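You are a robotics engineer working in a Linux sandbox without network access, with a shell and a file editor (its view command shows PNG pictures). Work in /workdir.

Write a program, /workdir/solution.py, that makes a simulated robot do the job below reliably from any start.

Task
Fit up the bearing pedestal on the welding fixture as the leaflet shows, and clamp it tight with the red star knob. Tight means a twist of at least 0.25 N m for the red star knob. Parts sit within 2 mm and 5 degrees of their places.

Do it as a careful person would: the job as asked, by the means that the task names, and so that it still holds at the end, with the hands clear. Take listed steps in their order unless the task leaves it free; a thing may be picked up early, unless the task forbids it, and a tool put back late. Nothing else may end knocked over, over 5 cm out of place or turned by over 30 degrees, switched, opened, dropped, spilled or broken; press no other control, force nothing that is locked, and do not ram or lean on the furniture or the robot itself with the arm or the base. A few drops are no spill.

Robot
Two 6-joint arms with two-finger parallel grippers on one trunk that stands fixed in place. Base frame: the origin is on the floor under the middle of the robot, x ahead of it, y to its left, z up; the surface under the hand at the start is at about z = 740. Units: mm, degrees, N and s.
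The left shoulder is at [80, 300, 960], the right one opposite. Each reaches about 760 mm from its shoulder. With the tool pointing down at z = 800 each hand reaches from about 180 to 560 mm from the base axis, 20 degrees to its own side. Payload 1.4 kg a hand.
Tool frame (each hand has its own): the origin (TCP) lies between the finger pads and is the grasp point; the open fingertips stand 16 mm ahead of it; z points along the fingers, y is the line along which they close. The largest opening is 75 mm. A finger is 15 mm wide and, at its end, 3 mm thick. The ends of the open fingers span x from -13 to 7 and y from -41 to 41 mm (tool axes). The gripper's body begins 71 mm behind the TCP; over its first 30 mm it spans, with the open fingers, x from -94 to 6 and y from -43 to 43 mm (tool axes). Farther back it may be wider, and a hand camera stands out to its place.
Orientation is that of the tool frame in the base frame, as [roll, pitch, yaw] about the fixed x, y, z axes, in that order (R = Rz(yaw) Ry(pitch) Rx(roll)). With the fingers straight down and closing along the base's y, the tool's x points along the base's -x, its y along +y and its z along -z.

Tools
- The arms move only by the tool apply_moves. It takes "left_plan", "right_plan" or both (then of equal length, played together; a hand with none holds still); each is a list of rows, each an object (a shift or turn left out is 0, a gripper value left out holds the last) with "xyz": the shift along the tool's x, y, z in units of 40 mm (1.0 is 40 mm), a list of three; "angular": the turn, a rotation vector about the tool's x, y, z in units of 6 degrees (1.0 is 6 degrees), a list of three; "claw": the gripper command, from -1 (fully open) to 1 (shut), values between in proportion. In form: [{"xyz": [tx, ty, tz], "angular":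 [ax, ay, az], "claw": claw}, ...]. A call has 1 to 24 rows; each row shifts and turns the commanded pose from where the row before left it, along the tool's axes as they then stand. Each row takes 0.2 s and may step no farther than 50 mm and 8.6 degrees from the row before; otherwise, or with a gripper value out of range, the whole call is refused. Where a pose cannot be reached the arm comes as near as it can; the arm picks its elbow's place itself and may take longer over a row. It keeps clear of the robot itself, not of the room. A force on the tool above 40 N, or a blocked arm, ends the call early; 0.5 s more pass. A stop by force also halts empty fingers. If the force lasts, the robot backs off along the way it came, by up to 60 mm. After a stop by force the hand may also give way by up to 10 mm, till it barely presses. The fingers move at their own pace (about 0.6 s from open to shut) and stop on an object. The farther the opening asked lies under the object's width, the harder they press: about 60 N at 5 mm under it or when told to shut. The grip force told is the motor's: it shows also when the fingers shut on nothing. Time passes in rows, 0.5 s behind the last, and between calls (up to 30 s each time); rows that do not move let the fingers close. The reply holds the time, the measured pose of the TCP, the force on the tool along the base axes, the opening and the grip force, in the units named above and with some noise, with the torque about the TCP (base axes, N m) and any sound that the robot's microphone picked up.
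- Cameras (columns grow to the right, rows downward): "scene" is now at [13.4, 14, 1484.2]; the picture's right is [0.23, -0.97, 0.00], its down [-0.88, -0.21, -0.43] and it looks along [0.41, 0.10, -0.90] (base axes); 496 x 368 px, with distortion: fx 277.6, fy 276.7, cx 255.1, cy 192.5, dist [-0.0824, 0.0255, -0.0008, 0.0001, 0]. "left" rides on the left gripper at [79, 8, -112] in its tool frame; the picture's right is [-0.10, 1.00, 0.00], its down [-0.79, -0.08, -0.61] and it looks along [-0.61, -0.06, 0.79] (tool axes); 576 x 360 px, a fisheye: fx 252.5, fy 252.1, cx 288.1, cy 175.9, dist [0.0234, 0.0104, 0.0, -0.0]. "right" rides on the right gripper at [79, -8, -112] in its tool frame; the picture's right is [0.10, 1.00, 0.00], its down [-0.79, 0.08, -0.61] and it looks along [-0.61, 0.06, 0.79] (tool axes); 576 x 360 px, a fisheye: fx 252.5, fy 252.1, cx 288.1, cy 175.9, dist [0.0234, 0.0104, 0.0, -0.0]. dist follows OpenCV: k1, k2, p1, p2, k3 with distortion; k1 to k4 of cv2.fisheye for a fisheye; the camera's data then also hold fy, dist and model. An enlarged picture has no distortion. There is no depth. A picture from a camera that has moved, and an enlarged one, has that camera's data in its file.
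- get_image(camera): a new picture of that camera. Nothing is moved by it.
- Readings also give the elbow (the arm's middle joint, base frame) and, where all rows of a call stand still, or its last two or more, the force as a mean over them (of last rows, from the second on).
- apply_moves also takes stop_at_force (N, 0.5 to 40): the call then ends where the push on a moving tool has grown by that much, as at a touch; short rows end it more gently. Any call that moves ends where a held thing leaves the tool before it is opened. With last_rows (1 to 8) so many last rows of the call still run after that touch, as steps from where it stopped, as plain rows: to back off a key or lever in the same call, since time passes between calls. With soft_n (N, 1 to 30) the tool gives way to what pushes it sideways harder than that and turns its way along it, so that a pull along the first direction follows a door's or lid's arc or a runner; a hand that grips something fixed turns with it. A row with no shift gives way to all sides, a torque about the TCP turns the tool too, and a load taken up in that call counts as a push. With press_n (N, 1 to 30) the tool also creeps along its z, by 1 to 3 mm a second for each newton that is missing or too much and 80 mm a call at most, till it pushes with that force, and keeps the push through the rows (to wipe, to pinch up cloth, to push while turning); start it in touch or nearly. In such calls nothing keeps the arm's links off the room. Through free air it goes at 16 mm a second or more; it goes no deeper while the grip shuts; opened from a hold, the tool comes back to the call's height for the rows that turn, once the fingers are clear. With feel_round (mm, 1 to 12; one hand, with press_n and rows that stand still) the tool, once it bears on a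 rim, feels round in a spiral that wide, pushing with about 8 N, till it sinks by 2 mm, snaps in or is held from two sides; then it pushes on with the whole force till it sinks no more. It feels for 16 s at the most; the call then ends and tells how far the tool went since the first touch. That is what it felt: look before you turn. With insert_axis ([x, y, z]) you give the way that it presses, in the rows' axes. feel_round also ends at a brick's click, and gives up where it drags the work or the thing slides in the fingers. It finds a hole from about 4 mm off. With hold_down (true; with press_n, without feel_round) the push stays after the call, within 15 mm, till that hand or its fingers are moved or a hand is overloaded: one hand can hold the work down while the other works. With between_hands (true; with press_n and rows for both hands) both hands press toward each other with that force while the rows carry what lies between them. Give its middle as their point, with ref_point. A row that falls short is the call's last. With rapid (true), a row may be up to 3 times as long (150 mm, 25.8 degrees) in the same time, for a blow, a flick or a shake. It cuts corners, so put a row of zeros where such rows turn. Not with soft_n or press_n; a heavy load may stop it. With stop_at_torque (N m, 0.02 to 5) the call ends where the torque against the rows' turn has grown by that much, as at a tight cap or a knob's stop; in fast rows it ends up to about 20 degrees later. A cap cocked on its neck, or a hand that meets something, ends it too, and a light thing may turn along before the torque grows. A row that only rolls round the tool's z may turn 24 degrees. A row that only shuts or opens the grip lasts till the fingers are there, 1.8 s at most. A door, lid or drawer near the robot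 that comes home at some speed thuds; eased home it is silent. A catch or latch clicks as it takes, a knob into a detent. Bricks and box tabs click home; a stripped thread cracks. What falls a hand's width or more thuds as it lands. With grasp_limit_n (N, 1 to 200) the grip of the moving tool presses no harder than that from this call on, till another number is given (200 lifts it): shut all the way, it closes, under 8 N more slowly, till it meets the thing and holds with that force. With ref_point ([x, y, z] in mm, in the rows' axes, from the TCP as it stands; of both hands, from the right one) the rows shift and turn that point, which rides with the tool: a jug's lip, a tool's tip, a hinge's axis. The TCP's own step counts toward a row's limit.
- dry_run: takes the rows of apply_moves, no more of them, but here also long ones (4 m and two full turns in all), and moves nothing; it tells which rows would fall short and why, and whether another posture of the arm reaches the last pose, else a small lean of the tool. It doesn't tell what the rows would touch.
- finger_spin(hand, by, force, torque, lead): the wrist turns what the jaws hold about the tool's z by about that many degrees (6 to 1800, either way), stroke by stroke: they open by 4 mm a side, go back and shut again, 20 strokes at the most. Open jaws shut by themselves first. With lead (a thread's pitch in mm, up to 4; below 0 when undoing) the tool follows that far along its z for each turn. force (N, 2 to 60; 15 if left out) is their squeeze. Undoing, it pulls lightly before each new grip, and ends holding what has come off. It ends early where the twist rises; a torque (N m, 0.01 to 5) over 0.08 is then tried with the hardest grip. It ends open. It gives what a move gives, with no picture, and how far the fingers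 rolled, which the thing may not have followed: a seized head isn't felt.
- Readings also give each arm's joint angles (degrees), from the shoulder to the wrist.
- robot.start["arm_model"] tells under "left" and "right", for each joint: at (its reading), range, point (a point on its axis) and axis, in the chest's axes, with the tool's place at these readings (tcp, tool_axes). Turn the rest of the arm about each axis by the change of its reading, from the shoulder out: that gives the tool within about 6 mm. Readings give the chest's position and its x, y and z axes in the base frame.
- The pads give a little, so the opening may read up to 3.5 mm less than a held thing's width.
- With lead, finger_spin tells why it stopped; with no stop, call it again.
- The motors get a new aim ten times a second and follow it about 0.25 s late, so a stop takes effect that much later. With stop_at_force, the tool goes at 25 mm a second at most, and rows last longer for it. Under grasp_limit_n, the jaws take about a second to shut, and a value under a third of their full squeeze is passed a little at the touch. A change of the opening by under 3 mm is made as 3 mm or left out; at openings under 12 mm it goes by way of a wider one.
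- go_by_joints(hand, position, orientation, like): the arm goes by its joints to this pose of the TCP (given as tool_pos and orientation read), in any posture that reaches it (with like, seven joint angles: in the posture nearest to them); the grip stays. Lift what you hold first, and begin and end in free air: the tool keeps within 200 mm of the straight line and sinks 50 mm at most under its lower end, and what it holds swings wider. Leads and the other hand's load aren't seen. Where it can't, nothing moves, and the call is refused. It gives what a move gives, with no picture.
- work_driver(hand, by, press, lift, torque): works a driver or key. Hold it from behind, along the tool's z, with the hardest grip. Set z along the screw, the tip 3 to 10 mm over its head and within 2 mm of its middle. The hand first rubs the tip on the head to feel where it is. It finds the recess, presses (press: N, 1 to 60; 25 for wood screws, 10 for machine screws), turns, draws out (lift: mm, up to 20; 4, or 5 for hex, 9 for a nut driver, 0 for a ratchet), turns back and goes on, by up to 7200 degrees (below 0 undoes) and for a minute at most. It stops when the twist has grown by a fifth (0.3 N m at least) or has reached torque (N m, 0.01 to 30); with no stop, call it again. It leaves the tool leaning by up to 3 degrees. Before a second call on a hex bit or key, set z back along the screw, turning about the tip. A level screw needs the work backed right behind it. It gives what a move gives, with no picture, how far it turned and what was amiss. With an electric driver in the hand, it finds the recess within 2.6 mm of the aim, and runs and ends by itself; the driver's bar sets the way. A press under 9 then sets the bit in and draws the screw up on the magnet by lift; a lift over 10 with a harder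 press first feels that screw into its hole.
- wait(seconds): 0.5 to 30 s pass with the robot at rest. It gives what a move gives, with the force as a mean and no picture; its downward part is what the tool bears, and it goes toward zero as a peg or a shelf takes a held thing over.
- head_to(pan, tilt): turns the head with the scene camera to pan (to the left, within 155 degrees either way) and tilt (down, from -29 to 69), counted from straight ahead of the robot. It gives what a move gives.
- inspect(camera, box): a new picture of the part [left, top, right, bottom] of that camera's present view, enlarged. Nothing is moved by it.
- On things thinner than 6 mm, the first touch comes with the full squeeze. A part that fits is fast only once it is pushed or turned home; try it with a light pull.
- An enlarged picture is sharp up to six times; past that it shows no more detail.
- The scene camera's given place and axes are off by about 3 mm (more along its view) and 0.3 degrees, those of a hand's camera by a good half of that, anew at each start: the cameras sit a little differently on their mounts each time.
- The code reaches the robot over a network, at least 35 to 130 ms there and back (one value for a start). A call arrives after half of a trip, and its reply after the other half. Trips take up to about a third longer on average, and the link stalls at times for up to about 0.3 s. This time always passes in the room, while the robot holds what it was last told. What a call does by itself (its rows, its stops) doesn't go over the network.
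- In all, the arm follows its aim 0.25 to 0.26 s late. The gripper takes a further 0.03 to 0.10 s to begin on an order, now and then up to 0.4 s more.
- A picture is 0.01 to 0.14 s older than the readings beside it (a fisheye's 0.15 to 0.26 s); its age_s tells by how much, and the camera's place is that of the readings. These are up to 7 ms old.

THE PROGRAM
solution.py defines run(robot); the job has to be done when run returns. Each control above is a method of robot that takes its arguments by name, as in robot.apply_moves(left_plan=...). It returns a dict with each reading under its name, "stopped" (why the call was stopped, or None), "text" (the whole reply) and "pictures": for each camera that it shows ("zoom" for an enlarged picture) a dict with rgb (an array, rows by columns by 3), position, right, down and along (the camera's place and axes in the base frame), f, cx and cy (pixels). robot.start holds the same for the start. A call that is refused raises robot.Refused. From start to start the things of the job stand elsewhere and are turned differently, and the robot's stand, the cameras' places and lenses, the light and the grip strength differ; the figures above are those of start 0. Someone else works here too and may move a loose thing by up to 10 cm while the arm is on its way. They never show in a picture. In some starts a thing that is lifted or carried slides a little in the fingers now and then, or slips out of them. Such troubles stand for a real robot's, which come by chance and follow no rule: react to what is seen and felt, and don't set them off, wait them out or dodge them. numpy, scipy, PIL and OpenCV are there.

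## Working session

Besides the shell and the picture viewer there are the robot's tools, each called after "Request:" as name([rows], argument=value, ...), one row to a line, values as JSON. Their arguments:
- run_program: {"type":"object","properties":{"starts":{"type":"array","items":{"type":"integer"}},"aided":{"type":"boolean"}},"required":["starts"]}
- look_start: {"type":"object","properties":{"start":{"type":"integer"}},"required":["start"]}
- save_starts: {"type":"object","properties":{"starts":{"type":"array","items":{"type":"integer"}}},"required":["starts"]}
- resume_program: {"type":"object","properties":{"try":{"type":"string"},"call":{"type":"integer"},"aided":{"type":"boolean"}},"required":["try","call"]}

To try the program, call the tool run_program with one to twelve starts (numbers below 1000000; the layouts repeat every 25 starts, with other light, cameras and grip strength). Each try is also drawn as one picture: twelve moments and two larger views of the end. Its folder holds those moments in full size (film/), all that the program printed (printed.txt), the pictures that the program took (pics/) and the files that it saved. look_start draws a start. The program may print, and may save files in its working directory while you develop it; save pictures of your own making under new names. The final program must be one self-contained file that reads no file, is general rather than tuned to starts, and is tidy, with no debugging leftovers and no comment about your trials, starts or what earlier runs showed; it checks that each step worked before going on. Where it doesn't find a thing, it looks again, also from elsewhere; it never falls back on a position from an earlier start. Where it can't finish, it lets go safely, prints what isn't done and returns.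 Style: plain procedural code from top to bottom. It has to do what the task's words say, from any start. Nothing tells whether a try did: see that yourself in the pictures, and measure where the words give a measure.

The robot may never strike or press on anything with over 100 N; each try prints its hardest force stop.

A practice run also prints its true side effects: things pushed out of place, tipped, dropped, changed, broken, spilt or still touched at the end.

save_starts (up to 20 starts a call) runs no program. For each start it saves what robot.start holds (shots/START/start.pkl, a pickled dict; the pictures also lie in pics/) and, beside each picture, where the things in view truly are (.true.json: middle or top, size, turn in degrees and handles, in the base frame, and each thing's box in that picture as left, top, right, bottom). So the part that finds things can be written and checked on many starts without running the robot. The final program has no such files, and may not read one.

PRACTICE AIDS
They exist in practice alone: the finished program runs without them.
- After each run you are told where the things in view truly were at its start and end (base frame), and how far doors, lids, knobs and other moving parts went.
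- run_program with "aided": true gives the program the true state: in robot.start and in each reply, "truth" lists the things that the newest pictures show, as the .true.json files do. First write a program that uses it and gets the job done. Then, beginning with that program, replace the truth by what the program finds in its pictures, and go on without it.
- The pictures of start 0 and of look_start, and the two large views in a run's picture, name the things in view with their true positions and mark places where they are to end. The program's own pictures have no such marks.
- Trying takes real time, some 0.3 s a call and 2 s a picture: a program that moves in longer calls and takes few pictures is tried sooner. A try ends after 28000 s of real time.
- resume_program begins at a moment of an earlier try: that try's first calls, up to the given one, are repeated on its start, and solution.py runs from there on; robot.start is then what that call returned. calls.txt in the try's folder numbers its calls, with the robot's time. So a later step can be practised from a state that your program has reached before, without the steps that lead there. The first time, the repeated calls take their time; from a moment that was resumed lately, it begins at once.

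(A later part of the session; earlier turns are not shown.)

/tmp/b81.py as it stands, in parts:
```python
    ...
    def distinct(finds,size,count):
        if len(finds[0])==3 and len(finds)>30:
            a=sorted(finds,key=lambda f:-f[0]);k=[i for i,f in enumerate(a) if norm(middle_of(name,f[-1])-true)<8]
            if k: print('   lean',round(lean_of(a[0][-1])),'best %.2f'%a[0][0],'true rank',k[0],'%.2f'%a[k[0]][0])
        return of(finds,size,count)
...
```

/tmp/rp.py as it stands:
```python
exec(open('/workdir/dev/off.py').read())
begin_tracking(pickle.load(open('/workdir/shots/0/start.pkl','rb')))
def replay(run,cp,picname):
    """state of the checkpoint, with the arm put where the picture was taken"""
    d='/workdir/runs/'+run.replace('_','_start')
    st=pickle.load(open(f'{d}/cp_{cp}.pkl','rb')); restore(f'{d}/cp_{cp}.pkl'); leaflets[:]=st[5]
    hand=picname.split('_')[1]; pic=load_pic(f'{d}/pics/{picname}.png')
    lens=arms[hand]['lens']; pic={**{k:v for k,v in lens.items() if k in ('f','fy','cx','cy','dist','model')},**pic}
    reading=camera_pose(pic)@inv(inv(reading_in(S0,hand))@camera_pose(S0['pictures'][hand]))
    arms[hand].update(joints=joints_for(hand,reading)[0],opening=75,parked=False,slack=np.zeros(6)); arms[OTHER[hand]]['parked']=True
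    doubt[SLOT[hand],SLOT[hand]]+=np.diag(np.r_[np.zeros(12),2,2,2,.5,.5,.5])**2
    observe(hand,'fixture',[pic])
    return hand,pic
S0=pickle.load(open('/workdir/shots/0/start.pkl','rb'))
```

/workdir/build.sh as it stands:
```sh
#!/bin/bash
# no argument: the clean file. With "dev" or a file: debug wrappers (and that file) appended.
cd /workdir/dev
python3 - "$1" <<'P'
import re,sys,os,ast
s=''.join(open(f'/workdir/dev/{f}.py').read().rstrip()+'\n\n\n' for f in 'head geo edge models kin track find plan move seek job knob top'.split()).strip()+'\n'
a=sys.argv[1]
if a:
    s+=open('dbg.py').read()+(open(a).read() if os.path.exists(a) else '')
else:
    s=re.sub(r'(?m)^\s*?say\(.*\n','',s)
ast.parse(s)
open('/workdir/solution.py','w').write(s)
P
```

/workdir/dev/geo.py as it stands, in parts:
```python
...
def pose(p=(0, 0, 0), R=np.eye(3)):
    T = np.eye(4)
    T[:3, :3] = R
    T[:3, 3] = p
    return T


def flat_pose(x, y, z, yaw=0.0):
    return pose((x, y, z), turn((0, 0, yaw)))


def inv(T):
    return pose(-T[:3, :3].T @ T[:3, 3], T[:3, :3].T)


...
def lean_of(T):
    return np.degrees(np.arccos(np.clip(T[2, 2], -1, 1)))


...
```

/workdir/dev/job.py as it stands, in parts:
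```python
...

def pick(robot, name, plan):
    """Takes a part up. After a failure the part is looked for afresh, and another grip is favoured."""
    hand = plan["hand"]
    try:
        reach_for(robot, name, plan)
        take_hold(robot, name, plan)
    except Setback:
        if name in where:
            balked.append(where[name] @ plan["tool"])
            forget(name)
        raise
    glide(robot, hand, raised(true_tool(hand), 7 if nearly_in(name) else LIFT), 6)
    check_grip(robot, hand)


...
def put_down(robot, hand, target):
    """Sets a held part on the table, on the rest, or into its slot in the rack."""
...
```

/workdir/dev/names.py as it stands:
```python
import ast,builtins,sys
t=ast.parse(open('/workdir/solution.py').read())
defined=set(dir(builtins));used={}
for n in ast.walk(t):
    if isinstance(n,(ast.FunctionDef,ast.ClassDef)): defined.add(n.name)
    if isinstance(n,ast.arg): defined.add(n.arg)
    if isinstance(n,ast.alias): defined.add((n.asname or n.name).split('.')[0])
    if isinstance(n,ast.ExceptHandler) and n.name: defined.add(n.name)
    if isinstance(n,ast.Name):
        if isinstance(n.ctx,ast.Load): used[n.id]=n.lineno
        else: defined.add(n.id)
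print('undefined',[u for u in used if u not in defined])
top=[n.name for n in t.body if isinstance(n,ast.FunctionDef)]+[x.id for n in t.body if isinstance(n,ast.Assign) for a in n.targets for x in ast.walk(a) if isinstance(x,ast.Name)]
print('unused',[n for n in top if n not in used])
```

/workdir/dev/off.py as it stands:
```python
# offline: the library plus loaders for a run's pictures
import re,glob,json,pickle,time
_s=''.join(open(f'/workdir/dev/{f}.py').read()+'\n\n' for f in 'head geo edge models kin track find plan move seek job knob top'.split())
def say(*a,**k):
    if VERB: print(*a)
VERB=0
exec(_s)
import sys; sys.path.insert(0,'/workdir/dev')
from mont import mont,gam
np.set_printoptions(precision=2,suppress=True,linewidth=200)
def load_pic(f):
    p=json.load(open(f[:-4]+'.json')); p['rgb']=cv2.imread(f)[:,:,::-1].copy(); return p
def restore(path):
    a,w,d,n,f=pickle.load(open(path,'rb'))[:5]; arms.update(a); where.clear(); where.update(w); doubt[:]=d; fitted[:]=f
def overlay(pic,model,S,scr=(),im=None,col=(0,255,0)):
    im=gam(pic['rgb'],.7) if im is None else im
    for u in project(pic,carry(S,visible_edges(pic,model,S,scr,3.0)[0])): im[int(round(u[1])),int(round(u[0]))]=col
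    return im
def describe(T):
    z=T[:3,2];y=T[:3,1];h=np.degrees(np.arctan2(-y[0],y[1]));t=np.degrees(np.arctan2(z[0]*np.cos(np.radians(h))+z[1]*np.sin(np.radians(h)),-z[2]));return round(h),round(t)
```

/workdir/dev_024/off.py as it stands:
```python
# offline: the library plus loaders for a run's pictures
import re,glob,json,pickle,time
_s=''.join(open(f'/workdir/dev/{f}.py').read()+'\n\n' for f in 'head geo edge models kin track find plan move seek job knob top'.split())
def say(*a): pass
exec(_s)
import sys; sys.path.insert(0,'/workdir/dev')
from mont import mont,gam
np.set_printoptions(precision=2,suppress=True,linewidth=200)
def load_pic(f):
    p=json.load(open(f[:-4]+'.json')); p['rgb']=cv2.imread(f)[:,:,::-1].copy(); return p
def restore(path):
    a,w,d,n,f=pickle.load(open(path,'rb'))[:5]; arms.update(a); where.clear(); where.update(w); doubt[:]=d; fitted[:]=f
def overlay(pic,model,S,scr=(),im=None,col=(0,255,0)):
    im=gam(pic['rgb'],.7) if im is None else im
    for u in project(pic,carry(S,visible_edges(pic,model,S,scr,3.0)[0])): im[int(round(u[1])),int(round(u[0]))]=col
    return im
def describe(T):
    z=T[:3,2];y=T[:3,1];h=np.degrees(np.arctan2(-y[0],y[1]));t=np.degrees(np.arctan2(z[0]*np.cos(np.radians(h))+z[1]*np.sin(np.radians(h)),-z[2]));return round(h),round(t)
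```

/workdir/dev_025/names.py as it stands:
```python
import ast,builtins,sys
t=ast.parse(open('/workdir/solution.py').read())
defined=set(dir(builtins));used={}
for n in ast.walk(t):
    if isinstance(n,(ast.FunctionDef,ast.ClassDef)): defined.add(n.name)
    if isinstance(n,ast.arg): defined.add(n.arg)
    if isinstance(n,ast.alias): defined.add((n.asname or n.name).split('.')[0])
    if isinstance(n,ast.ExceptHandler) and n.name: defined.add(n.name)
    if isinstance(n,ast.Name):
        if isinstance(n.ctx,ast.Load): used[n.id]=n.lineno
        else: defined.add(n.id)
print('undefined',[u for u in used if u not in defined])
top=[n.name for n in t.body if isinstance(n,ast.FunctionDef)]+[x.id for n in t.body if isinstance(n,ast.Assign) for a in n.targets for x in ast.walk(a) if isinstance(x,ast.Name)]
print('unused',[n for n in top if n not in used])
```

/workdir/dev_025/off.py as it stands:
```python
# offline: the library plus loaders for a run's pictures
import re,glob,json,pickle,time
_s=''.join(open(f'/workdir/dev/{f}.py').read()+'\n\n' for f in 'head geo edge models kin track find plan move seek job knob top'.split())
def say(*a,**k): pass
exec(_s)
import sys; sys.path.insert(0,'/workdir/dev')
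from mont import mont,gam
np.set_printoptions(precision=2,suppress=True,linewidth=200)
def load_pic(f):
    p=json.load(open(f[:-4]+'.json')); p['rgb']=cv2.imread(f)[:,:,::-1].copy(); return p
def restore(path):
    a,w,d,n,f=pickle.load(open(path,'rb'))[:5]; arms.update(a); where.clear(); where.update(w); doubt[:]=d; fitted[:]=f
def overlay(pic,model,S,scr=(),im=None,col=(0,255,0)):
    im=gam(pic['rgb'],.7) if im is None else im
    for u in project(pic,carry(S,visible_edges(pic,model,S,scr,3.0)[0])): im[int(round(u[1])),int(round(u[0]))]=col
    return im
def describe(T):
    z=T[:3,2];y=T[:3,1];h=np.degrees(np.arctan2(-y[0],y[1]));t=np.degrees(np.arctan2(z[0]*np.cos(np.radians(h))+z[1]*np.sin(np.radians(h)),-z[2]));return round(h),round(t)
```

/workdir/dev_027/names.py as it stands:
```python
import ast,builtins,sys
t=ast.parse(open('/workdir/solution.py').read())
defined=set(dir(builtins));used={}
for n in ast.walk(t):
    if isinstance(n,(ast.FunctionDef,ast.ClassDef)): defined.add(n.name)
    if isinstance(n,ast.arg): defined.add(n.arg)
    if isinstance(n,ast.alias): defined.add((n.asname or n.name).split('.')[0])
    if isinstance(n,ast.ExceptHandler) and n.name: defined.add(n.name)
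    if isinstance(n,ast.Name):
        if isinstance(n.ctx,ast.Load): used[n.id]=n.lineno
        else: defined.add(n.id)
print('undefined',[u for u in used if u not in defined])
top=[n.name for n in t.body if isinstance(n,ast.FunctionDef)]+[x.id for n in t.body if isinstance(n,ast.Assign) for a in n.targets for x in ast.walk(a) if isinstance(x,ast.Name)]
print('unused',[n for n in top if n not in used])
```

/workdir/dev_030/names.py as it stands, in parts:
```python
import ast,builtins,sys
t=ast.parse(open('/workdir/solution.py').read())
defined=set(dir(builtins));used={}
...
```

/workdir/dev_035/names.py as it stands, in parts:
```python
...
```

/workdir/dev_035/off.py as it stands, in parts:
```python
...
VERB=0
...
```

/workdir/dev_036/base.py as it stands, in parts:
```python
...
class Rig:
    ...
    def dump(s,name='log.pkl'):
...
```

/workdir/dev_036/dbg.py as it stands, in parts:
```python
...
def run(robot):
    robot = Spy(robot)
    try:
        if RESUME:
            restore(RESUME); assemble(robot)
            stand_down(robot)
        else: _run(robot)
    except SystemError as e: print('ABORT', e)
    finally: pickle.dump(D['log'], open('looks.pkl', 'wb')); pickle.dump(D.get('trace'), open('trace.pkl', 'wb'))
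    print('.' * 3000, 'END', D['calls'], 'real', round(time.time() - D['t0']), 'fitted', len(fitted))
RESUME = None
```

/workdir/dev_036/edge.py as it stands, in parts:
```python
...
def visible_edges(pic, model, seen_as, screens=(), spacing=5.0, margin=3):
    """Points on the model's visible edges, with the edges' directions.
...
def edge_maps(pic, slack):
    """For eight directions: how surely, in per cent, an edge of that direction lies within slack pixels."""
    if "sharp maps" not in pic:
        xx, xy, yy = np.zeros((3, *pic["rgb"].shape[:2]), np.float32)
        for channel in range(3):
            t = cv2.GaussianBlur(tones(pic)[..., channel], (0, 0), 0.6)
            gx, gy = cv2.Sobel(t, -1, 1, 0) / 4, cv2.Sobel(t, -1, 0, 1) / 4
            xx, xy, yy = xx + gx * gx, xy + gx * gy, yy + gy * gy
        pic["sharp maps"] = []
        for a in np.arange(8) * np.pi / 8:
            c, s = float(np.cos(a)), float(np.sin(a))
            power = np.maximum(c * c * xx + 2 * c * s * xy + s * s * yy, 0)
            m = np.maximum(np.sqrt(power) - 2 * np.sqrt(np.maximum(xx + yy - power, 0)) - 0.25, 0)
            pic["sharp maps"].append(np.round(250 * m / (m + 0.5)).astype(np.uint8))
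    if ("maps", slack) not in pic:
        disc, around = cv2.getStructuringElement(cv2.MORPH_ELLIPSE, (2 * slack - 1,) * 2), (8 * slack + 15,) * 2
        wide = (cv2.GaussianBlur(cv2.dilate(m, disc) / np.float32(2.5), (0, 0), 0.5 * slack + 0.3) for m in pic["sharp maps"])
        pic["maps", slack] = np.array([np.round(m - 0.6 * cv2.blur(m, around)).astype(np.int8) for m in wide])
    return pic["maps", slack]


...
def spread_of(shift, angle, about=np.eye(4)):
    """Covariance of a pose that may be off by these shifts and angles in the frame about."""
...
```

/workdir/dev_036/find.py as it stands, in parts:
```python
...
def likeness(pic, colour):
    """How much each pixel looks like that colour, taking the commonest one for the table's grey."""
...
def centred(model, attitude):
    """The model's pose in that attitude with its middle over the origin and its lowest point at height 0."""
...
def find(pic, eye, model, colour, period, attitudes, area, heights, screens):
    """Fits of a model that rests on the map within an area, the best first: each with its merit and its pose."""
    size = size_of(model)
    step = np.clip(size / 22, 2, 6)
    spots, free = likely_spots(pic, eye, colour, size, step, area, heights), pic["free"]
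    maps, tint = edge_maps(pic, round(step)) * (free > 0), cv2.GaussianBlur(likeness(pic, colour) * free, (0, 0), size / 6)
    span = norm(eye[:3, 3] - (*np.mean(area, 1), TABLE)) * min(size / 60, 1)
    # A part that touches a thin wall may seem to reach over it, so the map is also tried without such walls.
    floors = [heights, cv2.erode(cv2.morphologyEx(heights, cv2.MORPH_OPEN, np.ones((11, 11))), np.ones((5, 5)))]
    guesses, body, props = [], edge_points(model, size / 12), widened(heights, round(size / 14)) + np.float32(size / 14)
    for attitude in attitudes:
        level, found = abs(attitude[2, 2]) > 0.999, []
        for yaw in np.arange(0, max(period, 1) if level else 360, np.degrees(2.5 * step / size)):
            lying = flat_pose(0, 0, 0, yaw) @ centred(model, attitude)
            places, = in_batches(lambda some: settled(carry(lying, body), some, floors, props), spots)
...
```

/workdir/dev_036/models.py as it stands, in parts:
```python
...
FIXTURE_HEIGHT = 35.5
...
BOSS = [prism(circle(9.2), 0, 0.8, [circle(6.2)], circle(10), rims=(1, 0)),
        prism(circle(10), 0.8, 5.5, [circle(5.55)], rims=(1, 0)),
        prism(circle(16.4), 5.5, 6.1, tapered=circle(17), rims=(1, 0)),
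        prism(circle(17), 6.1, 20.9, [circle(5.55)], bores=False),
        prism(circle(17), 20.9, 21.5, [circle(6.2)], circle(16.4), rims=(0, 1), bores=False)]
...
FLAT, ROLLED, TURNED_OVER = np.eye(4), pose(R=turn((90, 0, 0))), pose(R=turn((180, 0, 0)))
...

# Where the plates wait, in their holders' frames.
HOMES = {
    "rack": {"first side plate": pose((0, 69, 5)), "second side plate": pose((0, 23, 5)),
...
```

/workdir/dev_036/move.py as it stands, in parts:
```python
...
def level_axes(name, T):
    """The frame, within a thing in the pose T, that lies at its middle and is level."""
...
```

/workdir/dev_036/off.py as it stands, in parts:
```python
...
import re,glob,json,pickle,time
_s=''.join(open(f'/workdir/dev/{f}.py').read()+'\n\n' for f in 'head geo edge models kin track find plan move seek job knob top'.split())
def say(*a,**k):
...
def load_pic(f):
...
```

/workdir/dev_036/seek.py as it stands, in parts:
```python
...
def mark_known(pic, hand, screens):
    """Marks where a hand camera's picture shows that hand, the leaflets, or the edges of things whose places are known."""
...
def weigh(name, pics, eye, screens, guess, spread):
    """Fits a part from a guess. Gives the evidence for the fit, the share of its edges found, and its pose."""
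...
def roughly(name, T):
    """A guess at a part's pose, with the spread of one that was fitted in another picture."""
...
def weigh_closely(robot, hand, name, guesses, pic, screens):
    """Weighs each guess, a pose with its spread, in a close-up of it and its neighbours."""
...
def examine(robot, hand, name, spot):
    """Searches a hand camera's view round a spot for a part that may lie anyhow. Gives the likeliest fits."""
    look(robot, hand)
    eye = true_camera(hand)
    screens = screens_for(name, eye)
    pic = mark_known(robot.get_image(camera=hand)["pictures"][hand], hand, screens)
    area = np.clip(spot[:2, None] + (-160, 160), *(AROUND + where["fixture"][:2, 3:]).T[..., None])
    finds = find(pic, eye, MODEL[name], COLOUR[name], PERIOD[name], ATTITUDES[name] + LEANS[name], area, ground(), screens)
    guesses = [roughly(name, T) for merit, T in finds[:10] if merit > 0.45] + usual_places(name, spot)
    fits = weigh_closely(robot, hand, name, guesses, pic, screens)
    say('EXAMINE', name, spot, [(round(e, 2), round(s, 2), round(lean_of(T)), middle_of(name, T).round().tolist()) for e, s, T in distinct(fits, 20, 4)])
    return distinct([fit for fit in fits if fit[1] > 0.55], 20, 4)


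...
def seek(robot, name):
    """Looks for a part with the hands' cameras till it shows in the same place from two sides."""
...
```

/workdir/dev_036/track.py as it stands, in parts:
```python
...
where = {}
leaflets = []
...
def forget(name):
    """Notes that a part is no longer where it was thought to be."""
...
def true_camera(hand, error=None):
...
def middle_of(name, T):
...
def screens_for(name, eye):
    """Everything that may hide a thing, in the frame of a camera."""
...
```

View /tmp/a.png

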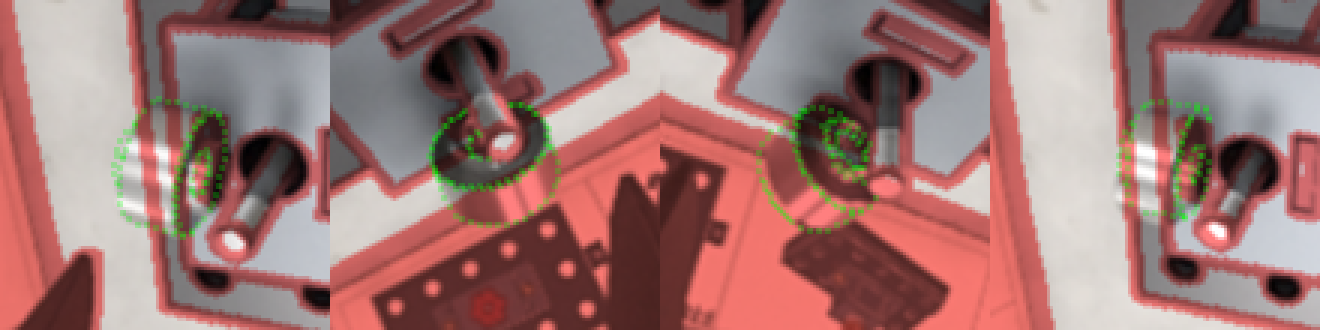

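```bash
cd /workdir; cat > /tmp/addc.py <<'E'
exec(open('/tmp/rp.py').read())
name='boss';true=np.array([594,-66,863]);spot=np.array([573,-59,908.])
for pn in '960_right 968_right 1023_right 1031_right 1043_left 1053_right 1067_left 1080_right'.split():
    hand,pic=replay('039_81',894,pn)
    eye=true_camera(hand)
    pickle.dump(dict(name=name,eye=eye,screens=screens_for(name,eye),spot=spot,pic={k:v for k,v in pic.items() if isinstance(k,str) and k not in('tones','sharp maps','hues')},hand=hand,where=dict(where),true=true,leaflets=list(leaflets)),open(f'/tmp/cases/039_81_{pn.split("_")[0]}_boss.pkl','wb'))
E
OMP_NUM_THREADS=1 python3 /tmp/addc.py
python3 - <<'E'
s=open('/tmp/bm.py').read()
s=s.replace("    c['hand']=c['hand'] or","    leaflets[:]=c.get('leaflets',[where['fixture']@pose((-20,180,-FIXTURE_HEIGHT))])\n    c['hand']=c['hand'] or")
s=s.replace("def setup(f):","""src=open('/workdir/dev/find.py').read()
def rep(a,b):
    global src
    assert src.count(a)==1,a
    src=src.replace(a,b)
if 'B' in mode:
    rep('edge_maps(pic, round(step)) * (free > 0)','edge_maps(pic, round(step)) // np.int8(3 - 2 * free)')
    rep('[:8000]','[:14000]')
if 'C' in mode:
    rep('4 if len(attitudes) < 9 else 2','6 if len(attitudes) < 10 else 3');rep('[:25]','[:50]')
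exec(src)
def setup(f):""")
open('/tmp/bm.py','w').write(s)
E
(OMP_NUM_THREADS=1 python3 /tmp/bm.py A 'slice(None)' '03[2-9]_' > /tmp/bmA.txt 2>&1 & OMP_NUM_THREADS=1 python3 /tmp/bm.py BC 'slice(None)' '03[2-9]_' > /tmp/bmBC.txt 2>&1; wait); wc -l /tmp/bmA.txt /tmp/bmBC.txt
```

```text
Still running in the background as job /tmp/bash_jobs.1000/290e652c7139 (pid 4707).
```

```bash
cat /tmp/bash_jobs.1000/290e652c7139/rc; wc -l /tmp/bmA.txt /tmp/bmBC.txt; pgrep -fa bm.py; join /tmp/bmA.txt /tmp/bmBC.txt | grep -v "rank 0.*rank 0" | cut -c1-170
```

```text
  33 /tmp/bmA.txt
  28 /tmp/bmBC.txt
  61 total
033_18_515_first-web find - rank 1 e0.53 s0.83 w e0.58 s0.54 42s find - rank 0 e0.53 s0.83 w e0.49 s0.56 54s
034_65_499_second-web find - rank 3 e0.84 s0.91 w e1.06 s0.57 39s find - rank 2 e0.84 s0.91 w e1.06 s0.57 64s
034_65_683_second-web find - rank MISS w e0.85 s0.75 38s find - rank MISS w e0.93 s0.70 64scat: /tmp/bash_jobs.1000/290e652c7139/rc: No such file or directory
```

```bash
cd /workdir; python3 - <<'E'
def sub(f,a,b):
    p=f'/workdir/dev/{f}.py'; s=open(p).read(); assert s.count(a)==1,(f,a); open(p,'w').write(s.replace(a,b))
sub('models','''
# Where the plates wait''','''# For the parts that look much the same end for end: the turn that swaps their ends.
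TWINS = {name: pose((0, 0, length)) @ TURNED_OVER for name, length in
         {"first pin": 42.9, "second pin": 42.9, "first web": 48, "second web": 48, "boss": 27, "knob": 37.8}.items()}

# Where the plates wait''')
sub('seek','''    fits = weigh_closely(robot, hand, name, guesses, pic, screens)
''','''    fits = weigh_closely(robot, hand, name, guesses, pic, screens)
    twins = [roughly(name, T @ TWINS[name]) for _, share, T in distinct(fits, 20, 2) if share > 0.5 and name in TWINS]
    fits += weigh_closely(robot, hand, name, twins, pic, screens)
''')
sub('top','''    pick(robot, name, plan)
    if not plan["direct"]:
        put_down(robot, plan["hand"], plan["target"])
''','''    lay_tipped = lean_of(where[name]) > 45
    pick(robot, name, plan)
    if not plan["direct"]:
        put_down(robot, plan["hand"], plan["target"])
        if lay_tipped and name in TWINS and lean_of(where[name]) < 10:
            # Which end is up shows better now than where it fell.
            forget(name)
            seek(robot, name)
''')
E
python3 dev/names.py; sleep 560; wc -l /tmp/bmA.txt /tmp/bmBC.txt
```

```text
undefined []
unused ['run']
  53 /tmp/bmA.txt
  44 /tmp/bmBC.txt
  97 total
```

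```bash
wc -l /tmp/bmA.txt /tmp/bmBC.txt; join /tmp/bmA.txt /tmp/bmBC.txt | grep -v "rank 0.*rank 0" | cut -c1-170; for m in A BC; do echo $m $(grep -c "rank 0" /tmp/bm$m.txt) $(grep -c MISS /tmp/bm$m.txt) $(awk '{gsub("s","",$NF); t+=$NF} END {print t/NR}' /tmp/bm$m.txt); done; grep 039_81 /tmp/bmBC.txt
```

```text
  53 /tmp/bmA.txt
  53 /tmp/bmBC.txt
 106 total
033_18_515_first-web find - rank 1 e0.53 s0.83 w e0.58 s0.54 42s find - rank 0 e0.53 s0.83 w e0.49 s0.56 54s
034_65_499_second-web find - rank 3 e0.84 s0.91 w e1.06 s0.57 39s find - rank 2 e0.84 s0.91 w e1.06 s0.57 64s
034_65_683_second-web find - rank MISS w e0.85 s0.75 38s find - rank MISS w e0.93 s0.70 64s
034_70_377_first-web find - rank MISS w e1.36 s0.61 51s find 2 rank 0 e2.01 s0.76 w e1.36 s0.61 70s
034_73_334_second-side-plate find - rank MISS w e1.08 s0.71 27s find - rank MISS w e1.08 s0.71 28s
034_73_342_second-side-plate find - rank MISS w e1.24 s0.72 32s find 19 rank MISS w e1.24 s0.72 35s
034_74_210_first-side-plate find 0 rank 1 e1.17 s0.86 w e0.89 s0.71 31s find 0 rank 1 e1.17 s0.86 w e0.89 s0.71 35s
039_81_1023_boss find - rank MISS w e2.21 s0.77 14s find 0 rank 4 e1.35 s0.83 w e2.21 s0.77 22s
039_81_1031_boss find - rank MISS w e1.45 s0.77 14s find 0 rank 0 e1.55 s0.94 w e1.40 s0.82 21s
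039_81_1043_boss find - rank MISS w e1.64 s0.71 14s find - rank MISS w e2.04 s0.75 20s
039_81_1053_boss find - rank MISS w e0.61 s0.53 14s find - rank MISS w e1.16 s0.65 21s
039_81_1067_boss find - rank MISS w e0.80 s0.59 14s find - rank MISS w e1.13 s0.60 21s
039_81_960_boss find - rank MISS w e1.57 s0.68 14s find 0 rank 0 e1.57 s0.86 w e1.43 s0.86 22s
039_81_968_boss find - rank MISS w e1.49 s0.68 14s find 0 rank 0 e1.57 s0.97 w e0.97 s0.75 22s
A 39 11 23.6415
BC 44 6 29.8868
039_81_1023_boss find 0 rank 4 e1.35 s0.83 w e2.21 s0.77 22s
039_81_1031_boss find 0 rank 0 e1.55 s0.94 w e1.40 s0.82 21s
039_81_1043_boss find - rank MISS  w e2.04 s0.75 20s
039_81_1053_boss find - rank MISS  w e1.16 s0.65 21s
039_81_1067_boss find - rank MISS  w e1.13 s0.60 21s
039_81_1080_boss find 0 rank 0 e2.24 s0.89 w e1.83 s0.77 22s
039_81_960_boss find 0 rank 0 e1.57 s0.86 w e1.43 s0.86 22s
039_81_968_boss find 0 rank 0 e1.57 s0.97 w e0.97 s0.75 22s
```

```bash
cd /workdir; python3 - <<'E'
def sub(f,a,b):
    p=f'/workdir/dev/{f}.py'; s=open(p).read(); assert s.count(a)==1,(f,a); open(p,'w').write(s.replace(a,b))
sub('find','''    maps, tint = edge_maps(pic, round(step)) * (free > 0), cv2.GaussianBlur(likeness(pic, colour) * free, (0, 0), size / 6)
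''','''    maps = edge_maps(pic, round(step)) // np.where(free, 1, 3).astype(np.int8)
    tint = cv2.GaussianBlur(likeness(pic, colour) * free, (0, 0), size / 6)
''')
sub('find','[:8000]','[:14000]')
sub('find','4 if len(attitudes) < 9 else 2','6 if len(attitudes) < 10 else 3')
sub('find','[:25]','[:50]')
E
cat > /tmp/tw.py <<'E'
exec(open('/tmp/rp.py').read())
name='boss';true=np.array([594,-66,863])
import os
for pn,zs in (('960_right',range(961,965)),('968_right',range(969,975)),('1089_right',(1090,1091)),('1092_right',(1093,1094,1095)),('1097_right',(1098,))):
    hand,pic=replay('039_81',894,pn)
    eye=true_camera(hand);screens=screens_for(name,eye);pic=mark_known(pic,hand,screens)
    L=flat_pose(0,0,0,-95)@centred(BOSS,ROLLED); T=pose(true-middle_of(name,L))@L
    zooms=[load_pic(f) for z in zs for f in glob.glob(f'/workdir/runs/039_start81/pics/{z}_zoom.png')]
    zooms=[z for z in zooms if len(visible_edges(z,BOSS,inv(eye)@T)[0])>0.95*len(visible_edges(z,BOSS,inv(eye)@T,margin=-999)[0])][:1]
    pics=[mark_known(z,hand,screens) for z in zooms]+[pic]
    a=weigh(name,pics,eye,screens,T,spread_of(3,6,level_axes(name,T)));b=weigh(name,pics,eye,screens,*roughly(name,a[2]@TWINS[name]))
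    print(pn,len(pics),[('e%.2f s%.2f'%f[:2],f[2][0,2].round(1)) for f in (a,b)])
E
(OMP_NUM_THREADS=1 python3 /tmp/tw.py; OMP_NUM_THREADS=1 python3 /tmp/sv.py 0 > /tmp/sv0.txt 2>&1 &  OMP_NUM_THREADS=1 python3 /tmp/sv.py 1 > /tmp/sv1.txt 2>&1; wait); cat /tmp/sv0.txt /tmp/sv1.txt | cut -d'[' -f1 | tr '\n' ';'
```

```text
960_right 2 [('e1.60 s0.72', np.float64(-1.0)), ('e2.82 s0.90', np.float64(1.0))]
968_right 2 [('e1.97 s0.87', np.float64(-1.0)), ('e1.79 s0.85', np.float64(1.0))]
1089_right 2 [('e1.43 s0.72', np.float64(-1.0)), ('e2.39 s0.89', np.float64(1.0))]
1092_right 2 [('e1.45 s0.73', np.float64(-1.0)), ('e2.35 s0.89', np.float64(1.0))]
1097_right 2 [('e-0.00 s0.00', np.float64(-1.0)), ('e-0.00 s0.00', np.float64(1.0))]
6 min merit 0.82 {} ;4 min merit 0.87 {} ;2 min merit 0.91 {} ;20 min merit 0.84 {} ;18 min merit 0.86 {} ;10 min merit 0.76 {} ;24 min merit 0.89 {} ;16 min merit 0.86 {} ;14 min merit 0.78 {} ;22 min merit 0.89 {} ;12 min merit 0.89 {} ;8 min merit 0.8 {'tray': 15} ;9 min merit 0.86 {} ;7 min merit 0.84 {} ;5 min merit 0.82 {} ;3 min merit 0.81 {} ;1 min merit 0.77 {} ;23 min merit 0.89 {} ;15 min merit 0.87 {} ;13 min merit 0.83 {} ;11 min merit 0.74 {} ;17 min merit 0.82 {} ;19 min merit 0.89 {} ;21 min merit 0.58 {'second pin': (False, True)} ;
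```

```bash
cd /workdir; sed -i "s/print('.' \* 3000/print('.' * 2600/" dev/dbg.py; sed -i "s/print('.' \* 2600/print('.' * 3000/" dev/dbg.py; ./build.sh dev; cp -r dev dev_040; df -h /workdir | tail -1
```

```text
/dev/vda        252G  8.9G   73G  11% /
```

Request:
run_program(starts=[110,111,112,113,114,115,116,117,118,119], aided=false)

```text
start 110: the program ran to its end; ended at 1330 s after 776 calls; force stops 0; side effects: none; picture: runs/040_start110/film.png
truly, at the start (base frame, mm): locating pin middle [432.0, -111.0, 762.0], turned 70.0 degrees; locating pin middle [649.0, -158.0, 762.0], turned 107.0 degrees; foot plate middle [426.0, 220.0, 763.0], turned -98.0 degrees; top plate middle [521.0, 206.0, 763.0], turned -98.0 degrees; side plate middle [547.0, -296.0, 774.0], turned -96.0 degrees; cross web middle [456.0, -286.0, 769.0], turned -96.0 degrees; side plate middle [593.0, -301.0, 774.0], turned -96.0 degrees; cross web middle [502.0, -291.0, 769.0], turned -96.0 degrees; turned boss middle [297.0, 204.0, 751.0], turned -172.0 degrees; copper clamp pad middle [313.0, 83.0, 745.0], turned -99.0 degrees; red star knob middle [351.0, -15.0, 753.0], turned 123.0 degrees; pin holder middle [365.0, -305.0, 751.0], turned -90.0 degrees; new tip middle [430.0, 390.0, 767.0], turned -90.0 degrees; tip holder middle [430.0, 390.0, 747.0], turned -90.0 degrees; plate rest middle [473.0, 213.0, 750.0], turned -98.0 degrees; plate holder middle [525.0, -294.0, 749.0], turned -96.0 degrees
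truly, at the end (base frame, mm): locating pin middle [520.0, -10.0, 781.0], turned 29.0 degrees; foot plate middle [520.0, -60.0, 789.0], turned -90.0 degrees; top plate middle [521.0, -59.0, 843.0], turned -90.0 degrees; side plate middle [502.0, -59.0, 816.0], turned -91.0 degrees; side plate middle [538.0, -59.0, 816.0], turned -91.0 degrees; cross web middle [521.0, -32.0, 816.0], turned 0.0 degrees; turned boss middle [521.0, -59.0, 851.0], turned 147.0 degrees; copper clamp pad middle [520.0, -60.0, 867.0], turned -131.0 degrees; red star knob middle [520.0, -60.0, 885.0], turned 121.0 degrees; rusty flat bar middle [115.0, -792.0, 826.0], turned -88.0 degrees; rusty flat bar middle [43.0, -791.0, 826.0], turned -86.0 degrees; rusty flat bar middle [187.0, -789.0, 826.0], turned -88.0 degrees; rusty flat bar middle [257.0, -791.0, 826.0], turned -93.0 degrees; gas nozzle middle [430.0, 540.0, 856.0], turned -90.0 degrees
................................................................................................................................................................................................................................................................................................................................................................................................................................................................................................................................................................................................................................................................................................................................................................................................................................................................................................................................................................................................................................................................................................................................................................................................................................................................................................................................................................................................................................................................................................................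....................................................................................................................................................................................................................................................................................................................................................................................................................................................................................................................................................................................................................................................................................................................................................................................................................................................................................................................................................................................................................................................... END 776 real 1896 fitted 12

start 111: the program ran to its end; ended at 1512 s after 983 calls; force stops 0; side effects: none; picture: runs/040_start111/film.png
truly, at the start (base frame, mm): locating pin middle [559.0, -74.0, 762.0], turned 7.0 degrees; locating pin middle [362.0, -97.0, 762.0], turned 176.0 degrees; foot plate middle [430.0, 119.0, 763.0], turned -116.0 degrees; top plate middle [516.0, 76.0, 763.0], turned -116.0 degrees; side plate middle [527.0, -362.0, 774.0], turned -81.0 degrees; cross web middle [436.0, -376.0, 769.0], turned -81.0 degrees; side plate middle [573.0, -355.0, 774.0], turned -81.0 degrees; cross web middle [482.0, -369.0, 769.0], turned -81.0 degrees; turned boss middle [341.0, -32.0, 751.0], turned 134.0 degrees; copper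 clamp pad middle [277.0, 207.0, 745.0], turned -149.0 degrees; red star knob middle [268.0, -137.0, 753.0], turned 99.0 degrees; new tip middle [380.0, 340.0, 767.0], turned -90.0 degrees; tip holder middle [380.0, 340.0, 747.0], turned -90.0 degrees; burnt tip middle [380.0, 490.0, 869.0], turned -90.0 degrees; gas nozzle middle [380.0, 490.0, 856.0], turned -90.0 degrees; scrap tray middle [540.0, 350.0, 754.0], turned -90.0 degrees
truly, at the end (base frame, mm): locating pin middle [470.0, -160.0, 781.0], turned 88.0 degrees; locating pin middle [470.0, -60.0, 781.0], turned -123.0 degrees; foot plate middle [470.0, -110.0, 789.0], turned -90.0 degrees; top plate middle [470.0, -110.0, 843.0], turned -90.0 degrees; side plate middle [452.0, -110.0, 816.0], turned -90.0 degrees; cross web middle [470.0, -138.0, 816.0], turned 0.0 degrees; side plate middle [488.0, -111.0, 816.0], turned -90.0 degrees; cross web middle [471.0, -84.0, 816.0], turned 0.0 degrees; turned boss middle [470.0, -110.0, 851.0], turned 124.0 degrees; copper clamp pad middle [470.0, -110.0, 867.0], turned 170.0 degrees; red star knob middle [470.0, -110.0, 885.0], turned 14.0 degrees; rusty flat bar middle [65.0, -842.0, 826.0], turned -88.0 degrees; rusty flat bar middle [137.0, -839.0, 826.0], turned -88.0 degrees; rusty flat bar middle [-7.0, -841.0, 826.0], turned -86.0 degrees; rusty flat bar middle [207.0, -841.0, 826.0], turned -93.0 degrees; gas nozzle middle [380.0, 490.0, 856.0], turned -90.0 degrees
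................................................................................................................................................................................................................................................................................................................................................................................................................................................................................................................................................................................................................................................................................................................................................................................................................................................................................................................................................................................................................................................................................................................................................................................................................................................................................................................................................................................................................................................................................................................................................................................................................................................................................................................................................................................................................................................................................................................................................................................................................................................................................................................................................................................................................................................................................................................................................................................................................................................................................................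....................................................................... END 983 real 2291 fitted 12

start 112: the program ran to its end; ended at 1259 s after 766 calls; force stops 0; side effects: none; picture: runs/040_start112/film.png
truly, at the start (base frame, mm): locating pin middle [326.0, -183.0, 762.0], turned 125.0 degrees; locating pin middle [335.0, -387.0, 762.0], turned -13.0 degrees; foot plate middle [458.0, -56.0, 763.0], turned -90.0 degrees; top plate middle [554.0, -57.0, 763.0], turned -90.0 degrees; side plate middle [517.0, -484.0, 774.0], turned -54.0 degrees; cross web middle [442.0, -539.0, 769.0], turned -54.0 degrees; side plate middle [554.0, -457.0, 774.0], turned -54.0 degrees; cross web middle [479.0, -511.0, 769.0], turned -54.0 degrees; turned boss middle [334.0, -289.0, 751.0], turned 140.0 degrees; copper clamp pad middle [334.0, -76.0, 745.0], turned 117.0 degrees; red star knob middle [580.0, -180.0, 753.0], turned 120.0 degrees; burnt tip middle [380.0, 340.0, 869.0], turned -90.0 degrees; gas nozzle middle [380.0, 340.0, 856.0], turned -90.0 degrees; new tip middle [380.0, 190.0, 767.0], turned -90.0 degrees; tip holder middle [380.0, 190.0, 747.0], turned -90.0 degrees; pin holder middle [315.0, -505.0, 751.0], turned -90.0 degrees
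truly, at the end (base frame, mm): locating pin middle [470.0, -210.0, 781.0], turned -175.0 degrees; foot plate middle [470.0, -261.0, 789.0], turned -90.0 degrees; top plate middle [470.0, -261.0, 843.0], turned -90.0 degrees; side plate middle [452.0, -261.0, 816.0], turned -90.0 degrees; cross web middle [470.0, -288.0, 816.0], turned 0.0 degrees; side plate middle [488.0, -261.0, 816.0], turned -90.0 degrees; cross web middle [471.0, -234.0, 816.0], turned 0.0 degrees; turned boss middle [471.0, -260.0, 851.0], turned -151.0 degrees; copper clamp pad middle [470.0, -260.0, 867.0], turned 80.0 degrees; red star knob middle [470.0, -260.0, 885.0], turned 119.0 degrees; pin holder middle [315.0, -505.0, 751.0], turned -90.0 degrees; rusty flat bar middle [65.0, -992.0, 826.0], turned -88.0 degrees; rusty flat bar middle [137.0, -989.0, 826.0], turned -88.0 degrees; rusty flat bar middle [-7.0, -991.0, 826.0], turned -86.0 degrees; rusty flat bar middle [207.0, -991.0, 826.0], turned -93.0 degrees; gas nozzle middle [380.0, 340.0, 856.0], turned -90.0 degrees
..........................................................................................................................................................................................................................................................................................................................................................................................................................................................................................................................................................................................................................................................................................................................................................................................................................................................................................................................................................................................................................................................................................................................................................................................................................................................................................................................................................................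............................................................................................................................................................................................................................................................................................................................................................................................................................................................................................................................................................................................................................................................................................................................................................................................................................................................................................................................................................................................................................................................................................................................................................................................. END 766 real 1828 fitted 12

start 113: the program ran to its end; ended at 1536 s after 949 calls; force stops 0; side effects: none; picture: runs/040_start113/film.png
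truly, at the start (base frame, mm): locating pin middle [559.0, -21.0, 762.0], turned -107.0 degrees; locating pin middle [620.0, 1.0, 762.0], turned 68.0 degrees; foot plate middle [353.0, 323.0, 763.0], turned -83.0 degrees; top plate middle [448.0, 334.0, 763.0], turned -83.0 degrees; side plate middle [498.0, -249.0, 774.0], turned -96.0 degrees; cross web middle [407.0, -239.0, 769.0], turned -96.0 degrees; side plate middle [544.0, -255.0, 774.0], turned -96.0 degrees; cross web middle [453.0, -244.0, 769.0], turned -96.0 degrees; turned boss middle [342.0, 44.0, 751.0], turned 152.0 degrees; copper clamp pad middle [261.0, -93.0, 745.0], turned 39.0 degrees; red star knob middle [592.0, 294.0, 753.0], turned 45.0 degrees; plate rest middle [401.0, 329.0, 750.0], turned -83.0 degrees; plate holder middle [476.0, -247.0, 749.0], turned -96.0 degrees; pin holder middle [315.0, -205.0, 751.0], turned -90.0 degrees; new tip middle [380.0, 490.0, 767.0], turned -90.0 degrees; tip holder middle [380.0, 490.0, 747.0], turned -90.0 degrees
truly, at the end (base frame, mm): locating pin middle [470.0, 90.0, 781.0], turned 49.0 degrees; foot plate middle [470.0, 40.0, 789.0], turned -90.0 degrees; top plate middle [471.0, 40.0, 843.0], turned -90.0 degrees; side plate middle [453.0, 40.0, 816.0], turned -90.0 degrees; cross web middle [471.0, 13.0, 816.0], turned 0.0 degrees; side plate middle [489.0, 40.0, 816.0], turned -90.0 degrees; cross web middle [471.0, 67.0, 816.0], turned 0.0 degrees; turned boss middle [471.0, 40.0, 851.0], turned -159.0 degrees; copper clamp pad middle [470.0, 40.0, 867.0], turned 99.0 degrees; red star knob middle [470.0, 40.0, 885.0], turned 15.0 degrees; rusty flat bar middle [65.0, -692.0, 826.0], turned -88.0 degrees; rusty flat bar middle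 [137.0, -689.0, 826.0], turned -88.0 degrees; rusty flat bar middle [-7.0, -691.0, 826.0], turned -86.0 degrees; rusty flat bar middle [207.0, -691.0, 826.0], turned -93.0 degrees; gas nozzle middle [380.0, 640.0, 856.0], turned -90.0 degrees; dull steel handle middle [127.0, -952.0, 870.0], turned -73.0 degrees
.....................................................................................................................................................................................................................................................................................................................................................................................................................................................................................................................................................................................................................................................................................................................................................................................................................................................................................................................................................................................................................................................................................................................................................................................................................................................................................................................................................................................................................................................................................................................................................................................................................................................................................................................................................................................................................................................................................................................................................................................................................................................................................................................................................................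.................................................................................................................................................................................................................................................................................................................................................................................................. END 949 real 2324 fitted 12

start 114: the program ran to its end; ended at 1635 s after 966 calls; force stops 0; side effects: none; picture: runs/040_start114/film.png
truly, at the start (base frame, mm): locating pin middle [277.0, -107.0, 762.0], turned 134.0 degrees; locating pin middle [379.0, -358.0, 762.0], turned -107.0 degrees; foot plate middle [406.0, 223.0, 763.0], turned -54.0 degrees; top plate middle [484.0, 279.0, 763.0], turned -54.0 degrees; side plate middle [542.0, -228.0, 774.0], turned -83.0 degrees; cross web middle [450.0, -239.0, 769.0], turned -83.0 degrees; side plate middle [587.0, -222.0, 774.0], turned -83.0 degrees; cross web middle [496.0, -233.0, 769.0], turned -83.0 degrees; turned boss middle [595.0, 250.0, 751.0], turned -53.0 degrees; copper clamp pad middle [293.0, 267.0, 745.0], turned -9.0 degrees; red star knob middle [356.0, -33.0, 753.0], turned 44.0 degrees; plate rest middle [445.0, 251.0, 750.0], turned -54.0 degrees; pin holder middle [315.0, -255.0, 751.0], turned -90.0 degrees; new tip middle [380.0, 440.0, 767.0], turned -90.0 degrees; plate holder middle [519.0, -230.0, 749.0], turned -83.0 degrees; tip holder middle [380.0, 440.0, 747.0], turned -90.0 degrees
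truly, at the end (base frame, mm): locating pin middle [470.0, 40.0, 781.0], turned 134.0 degrees; foot plate middle [470.0, -10.0, 789.0], turned -90.0 degrees; top plate middle [471.0, -10.0, 843.0], turned -90.0 degrees; side plate middle [453.0, -9.0, 816.0], turned -90.0 degrees; cross web middle [470.0, -37.0, 816.0], turned -1.0 degrees; side plate middle [489.0, -9.0, 816.0], turned -90.0 degrees; cross web middle [471.0, 17.0, 816.0], turned 0.0 degrees; turned boss middle [470.0, -10.0, 851.0], turned -84.0 degrees; copper clamp pad middle [470.0, -10.0, 867.0], turned -116.0 degrees; red star knob middle [470.0, -10.0, 885.0], turned 89.0 degrees; rusty flat bar middle [65.0, -742.0, 826.0], turned -88.0 degrees; rusty flat bar middle [137.0, -739.0, 826.0], turned -88.0 degrees; rusty flat bar middle [-7.0, -741.0, 826.0], turned -86.0 degrees; rusty flat bar middle [207.0, -741.0, 826.0], turned -93.0 degrees; gas nozzle middle [380.0, 590.0, 856.0], turned -90.0 degrees; dull steel handle middle [127.0, -1002.0, 870.0], turned -73.0 degrees
................................................................................................................................................................................................................................................................................................................................................................................................................................................................................................................................................................................................................................................................................................................................................................................................................................................................................................................................................................................................................................................................................................................................................................................................................................................................................................................................................................................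....................................................................................................................................................................................................................................................................................................................................................................................................................................................................................................................................................................................................................................................................................................................................................................................................................................................................................................................................................................................................................................................................................................................................................................................... END 966 real 2330 fitted 12

start 115: the program ran to its end; ended at 1488 s after 868 calls; force stops 0; side effects: none; picture: runs/040_start115/film.png
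truly, at the start (base frame, mm): locating pin middle [378.0, -405.0, 762.0], turned -174.0 degrees; locating pin middle [606.0, -383.0, 762.0], turned 132.0 degrees; foot plate middle [470.0, 257.0, 763.0], turned -122.0 degrees; top plate middle [551.0, 206.0, 763.0], turned -122.0 degrees; side plate middle [521.0, -285.0, 774.0], turned -87.0 degrees; cross web middle [429.0, -290.0, 769.0], turned -87.0 degrees; side plate middle [567.0, -283.0, 774.0], turned -87.0 degrees; cross web middle [475.0, -288.0, 769.0], turned -87.0 degrees; turned boss middle [374.0, 17.0, 751.0], turned -150.0 degrees; copper clamp pad middle [337.0, -68.0, 745.0], turned 79.0 degrees; red star knob middle [301.0, 134.0, 753.0], turned -24.0 degrees; pin holder middle [365.0, -305.0, 751.0], turned -90.0 degrees; new tip middle [430.0, 390.0, 767.0], turned -90.0 degrees; tip holder middle [430.0, 390.0, 747.0], turned -90.0 degrees; plate holder middle [498.0, -287.0, 749.0], turned -87.0 degrees; plate rest middle [511.0, 231.0, 750.0], turned -122.0 degrees
truly, at the end (base frame, mm): locating pin middle [520.0, -10.0, 781.0], turned 114.0 degrees; foot plate middle [520.0, -59.0, 789.0], turned 90.0 degrees; top plate middle [521.0, -60.0, 843.0], turned 90.0 degrees; side plate middle [502.0, -59.0, 816.0], turned -90.0 degrees; side plate middle [538.0, -59.0, 816.0], turned -90.0 degrees; cross web middle [521.0, -33.0, 816.0], turned 0.0 degrees; turned boss middle [521.0, -60.0, 851.0], turned -171.0 degrees; copper clamp pad middle [521.0, -60.0, 867.0], turned 9.0 degrees; red star knob middle [520.0, -60.0, 885.0], turned -106.0 degrees; rusty flat bar middle [115.0, -792.0, 826.0], turned -88.0 degrees; rusty flat bar middle [43.0, -791.0, 826.0], turned -86.0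 degrees; rusty flat bar middle [187.0, -789.0, 826.0], turned -88.0 degrees; rusty flat bar middle [257.0, -791.0, 826.0], turned -93.0 degrees; gas nozzle middle [430.0, 540.0, 856.0], turned -90.0 degrees; dull steel handle middle [177.0, -1052.0, 870.0], turned -73.0 degrees; dull steel handle middle [248.0, -1040.0, 870.0], turned 168.0 degrees
................................................................................................................................................................................................................................................................................................................................................................................................................................................................................................................................................................................................................................................................................................................................................................................................................................................................................................................................................................................................................................................................................................................................................................................................................................................................................................................................................................................................................................................................................................................................................................................................................................................................................................................................................................................................................................................................................................................................................................................................................................................................................................................................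....................................................................................................................................................................................................................................................................................................................................................................................................................................... END 868 real 2139 fitted 12

start 116: the program ran to its end; ended at 1737 s after 1033 calls; force stops 0; side effects: none; picture: runs/040_start116/film.png
truly, at the start (base frame, mm): locating pin middle [277.0, -113.0, 762.0], turned 96.0 degrees; locating pin middle [242.0, -236.0, 762.0], turned 125.0 degrees; foot plate middle [455.0, 150.0, 763.0], turned -95.0 degrees; top plate middle [551.0, 142.0, 763.0], turned -95.0 degrees; side plate middle [553.0, -283.0, 774.0], turned -84.0 degrees; cross web middle [461.0, -292.0, 769.0], turned -84.0 degrees; side plate middle [598.0, -279.0, 774.0], turned -84.0 degrees; cross web middle [507.0, -288.0, 769.0], turned -84.0 degrees; turned boss middle [348.0, -136.0, 751.0], turned 172.0 degrees; copper clamp pad middle [320.0, 170.0, 745.0], turned 74.0 degrees; red star knob middle [315.0, -27.0, 753.0], turned -4.0 degrees; new tip middle [380.0, 390.0, 767.0], turned -90.0 degrees; pin holder middle [315.0, -305.0, 751.0], turned -90.0 degrees; tip holder middle [380.0, 390.0, 747.0], turned -90.0 degrees; plate holder middle [530.0, -285.0, 749.0], turned -84.0 degrees; scrap tray middle [540.0, 400.0, 754.0], turned -90.0 degrees
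truly, at the end (base frame, mm): locating pin middle [470.0, -9.0, 781.0], turned 77.0 degrees; foot plate middle [470.0, -59.0, 789.0], turned -90.0 degrees; top plate middle [470.0, -59.0, 843.0], turned -90.0 degrees; side plate middle [452.0, -59.0, 816.0], turned -90.0 degrees; cross web middle [470.0, -86.0, 816.0], turned 0.0 degrees; side plate middle [488.0, -59.0, 816.0], turned -90.0 degrees; cross web middle [470.0, -32.0, 816.0], turned 0.0 degrees; turned boss middle [470.0, -59.0, 851.0], turned 108.0 degrees; copper clamp pad middle [471.0, -60.0, 867.0], turned 44.0 degrees; red star knob middle [470.0, -60.0, 885.0], turned -59.0 degrees; rusty flat bar middle [65.0, -792.0, 826.0], turned -88.0 degrees; rusty flat bar middle [137.0, -789.0, 826.0], turned -88.0 degrees; rusty flat bar middle [-7.0, -791.0, 826.0], turned -86.0 degrees; rusty flat bar middle [207.0, -791.0, 826.0], turned -93.0 degrees; gas nozzle middle [380.0, 540.0, 856.0], turned -90.0 degrees; dull steel handle middle [127.0, -1052.0, 870.0], turned -73.0 degrees
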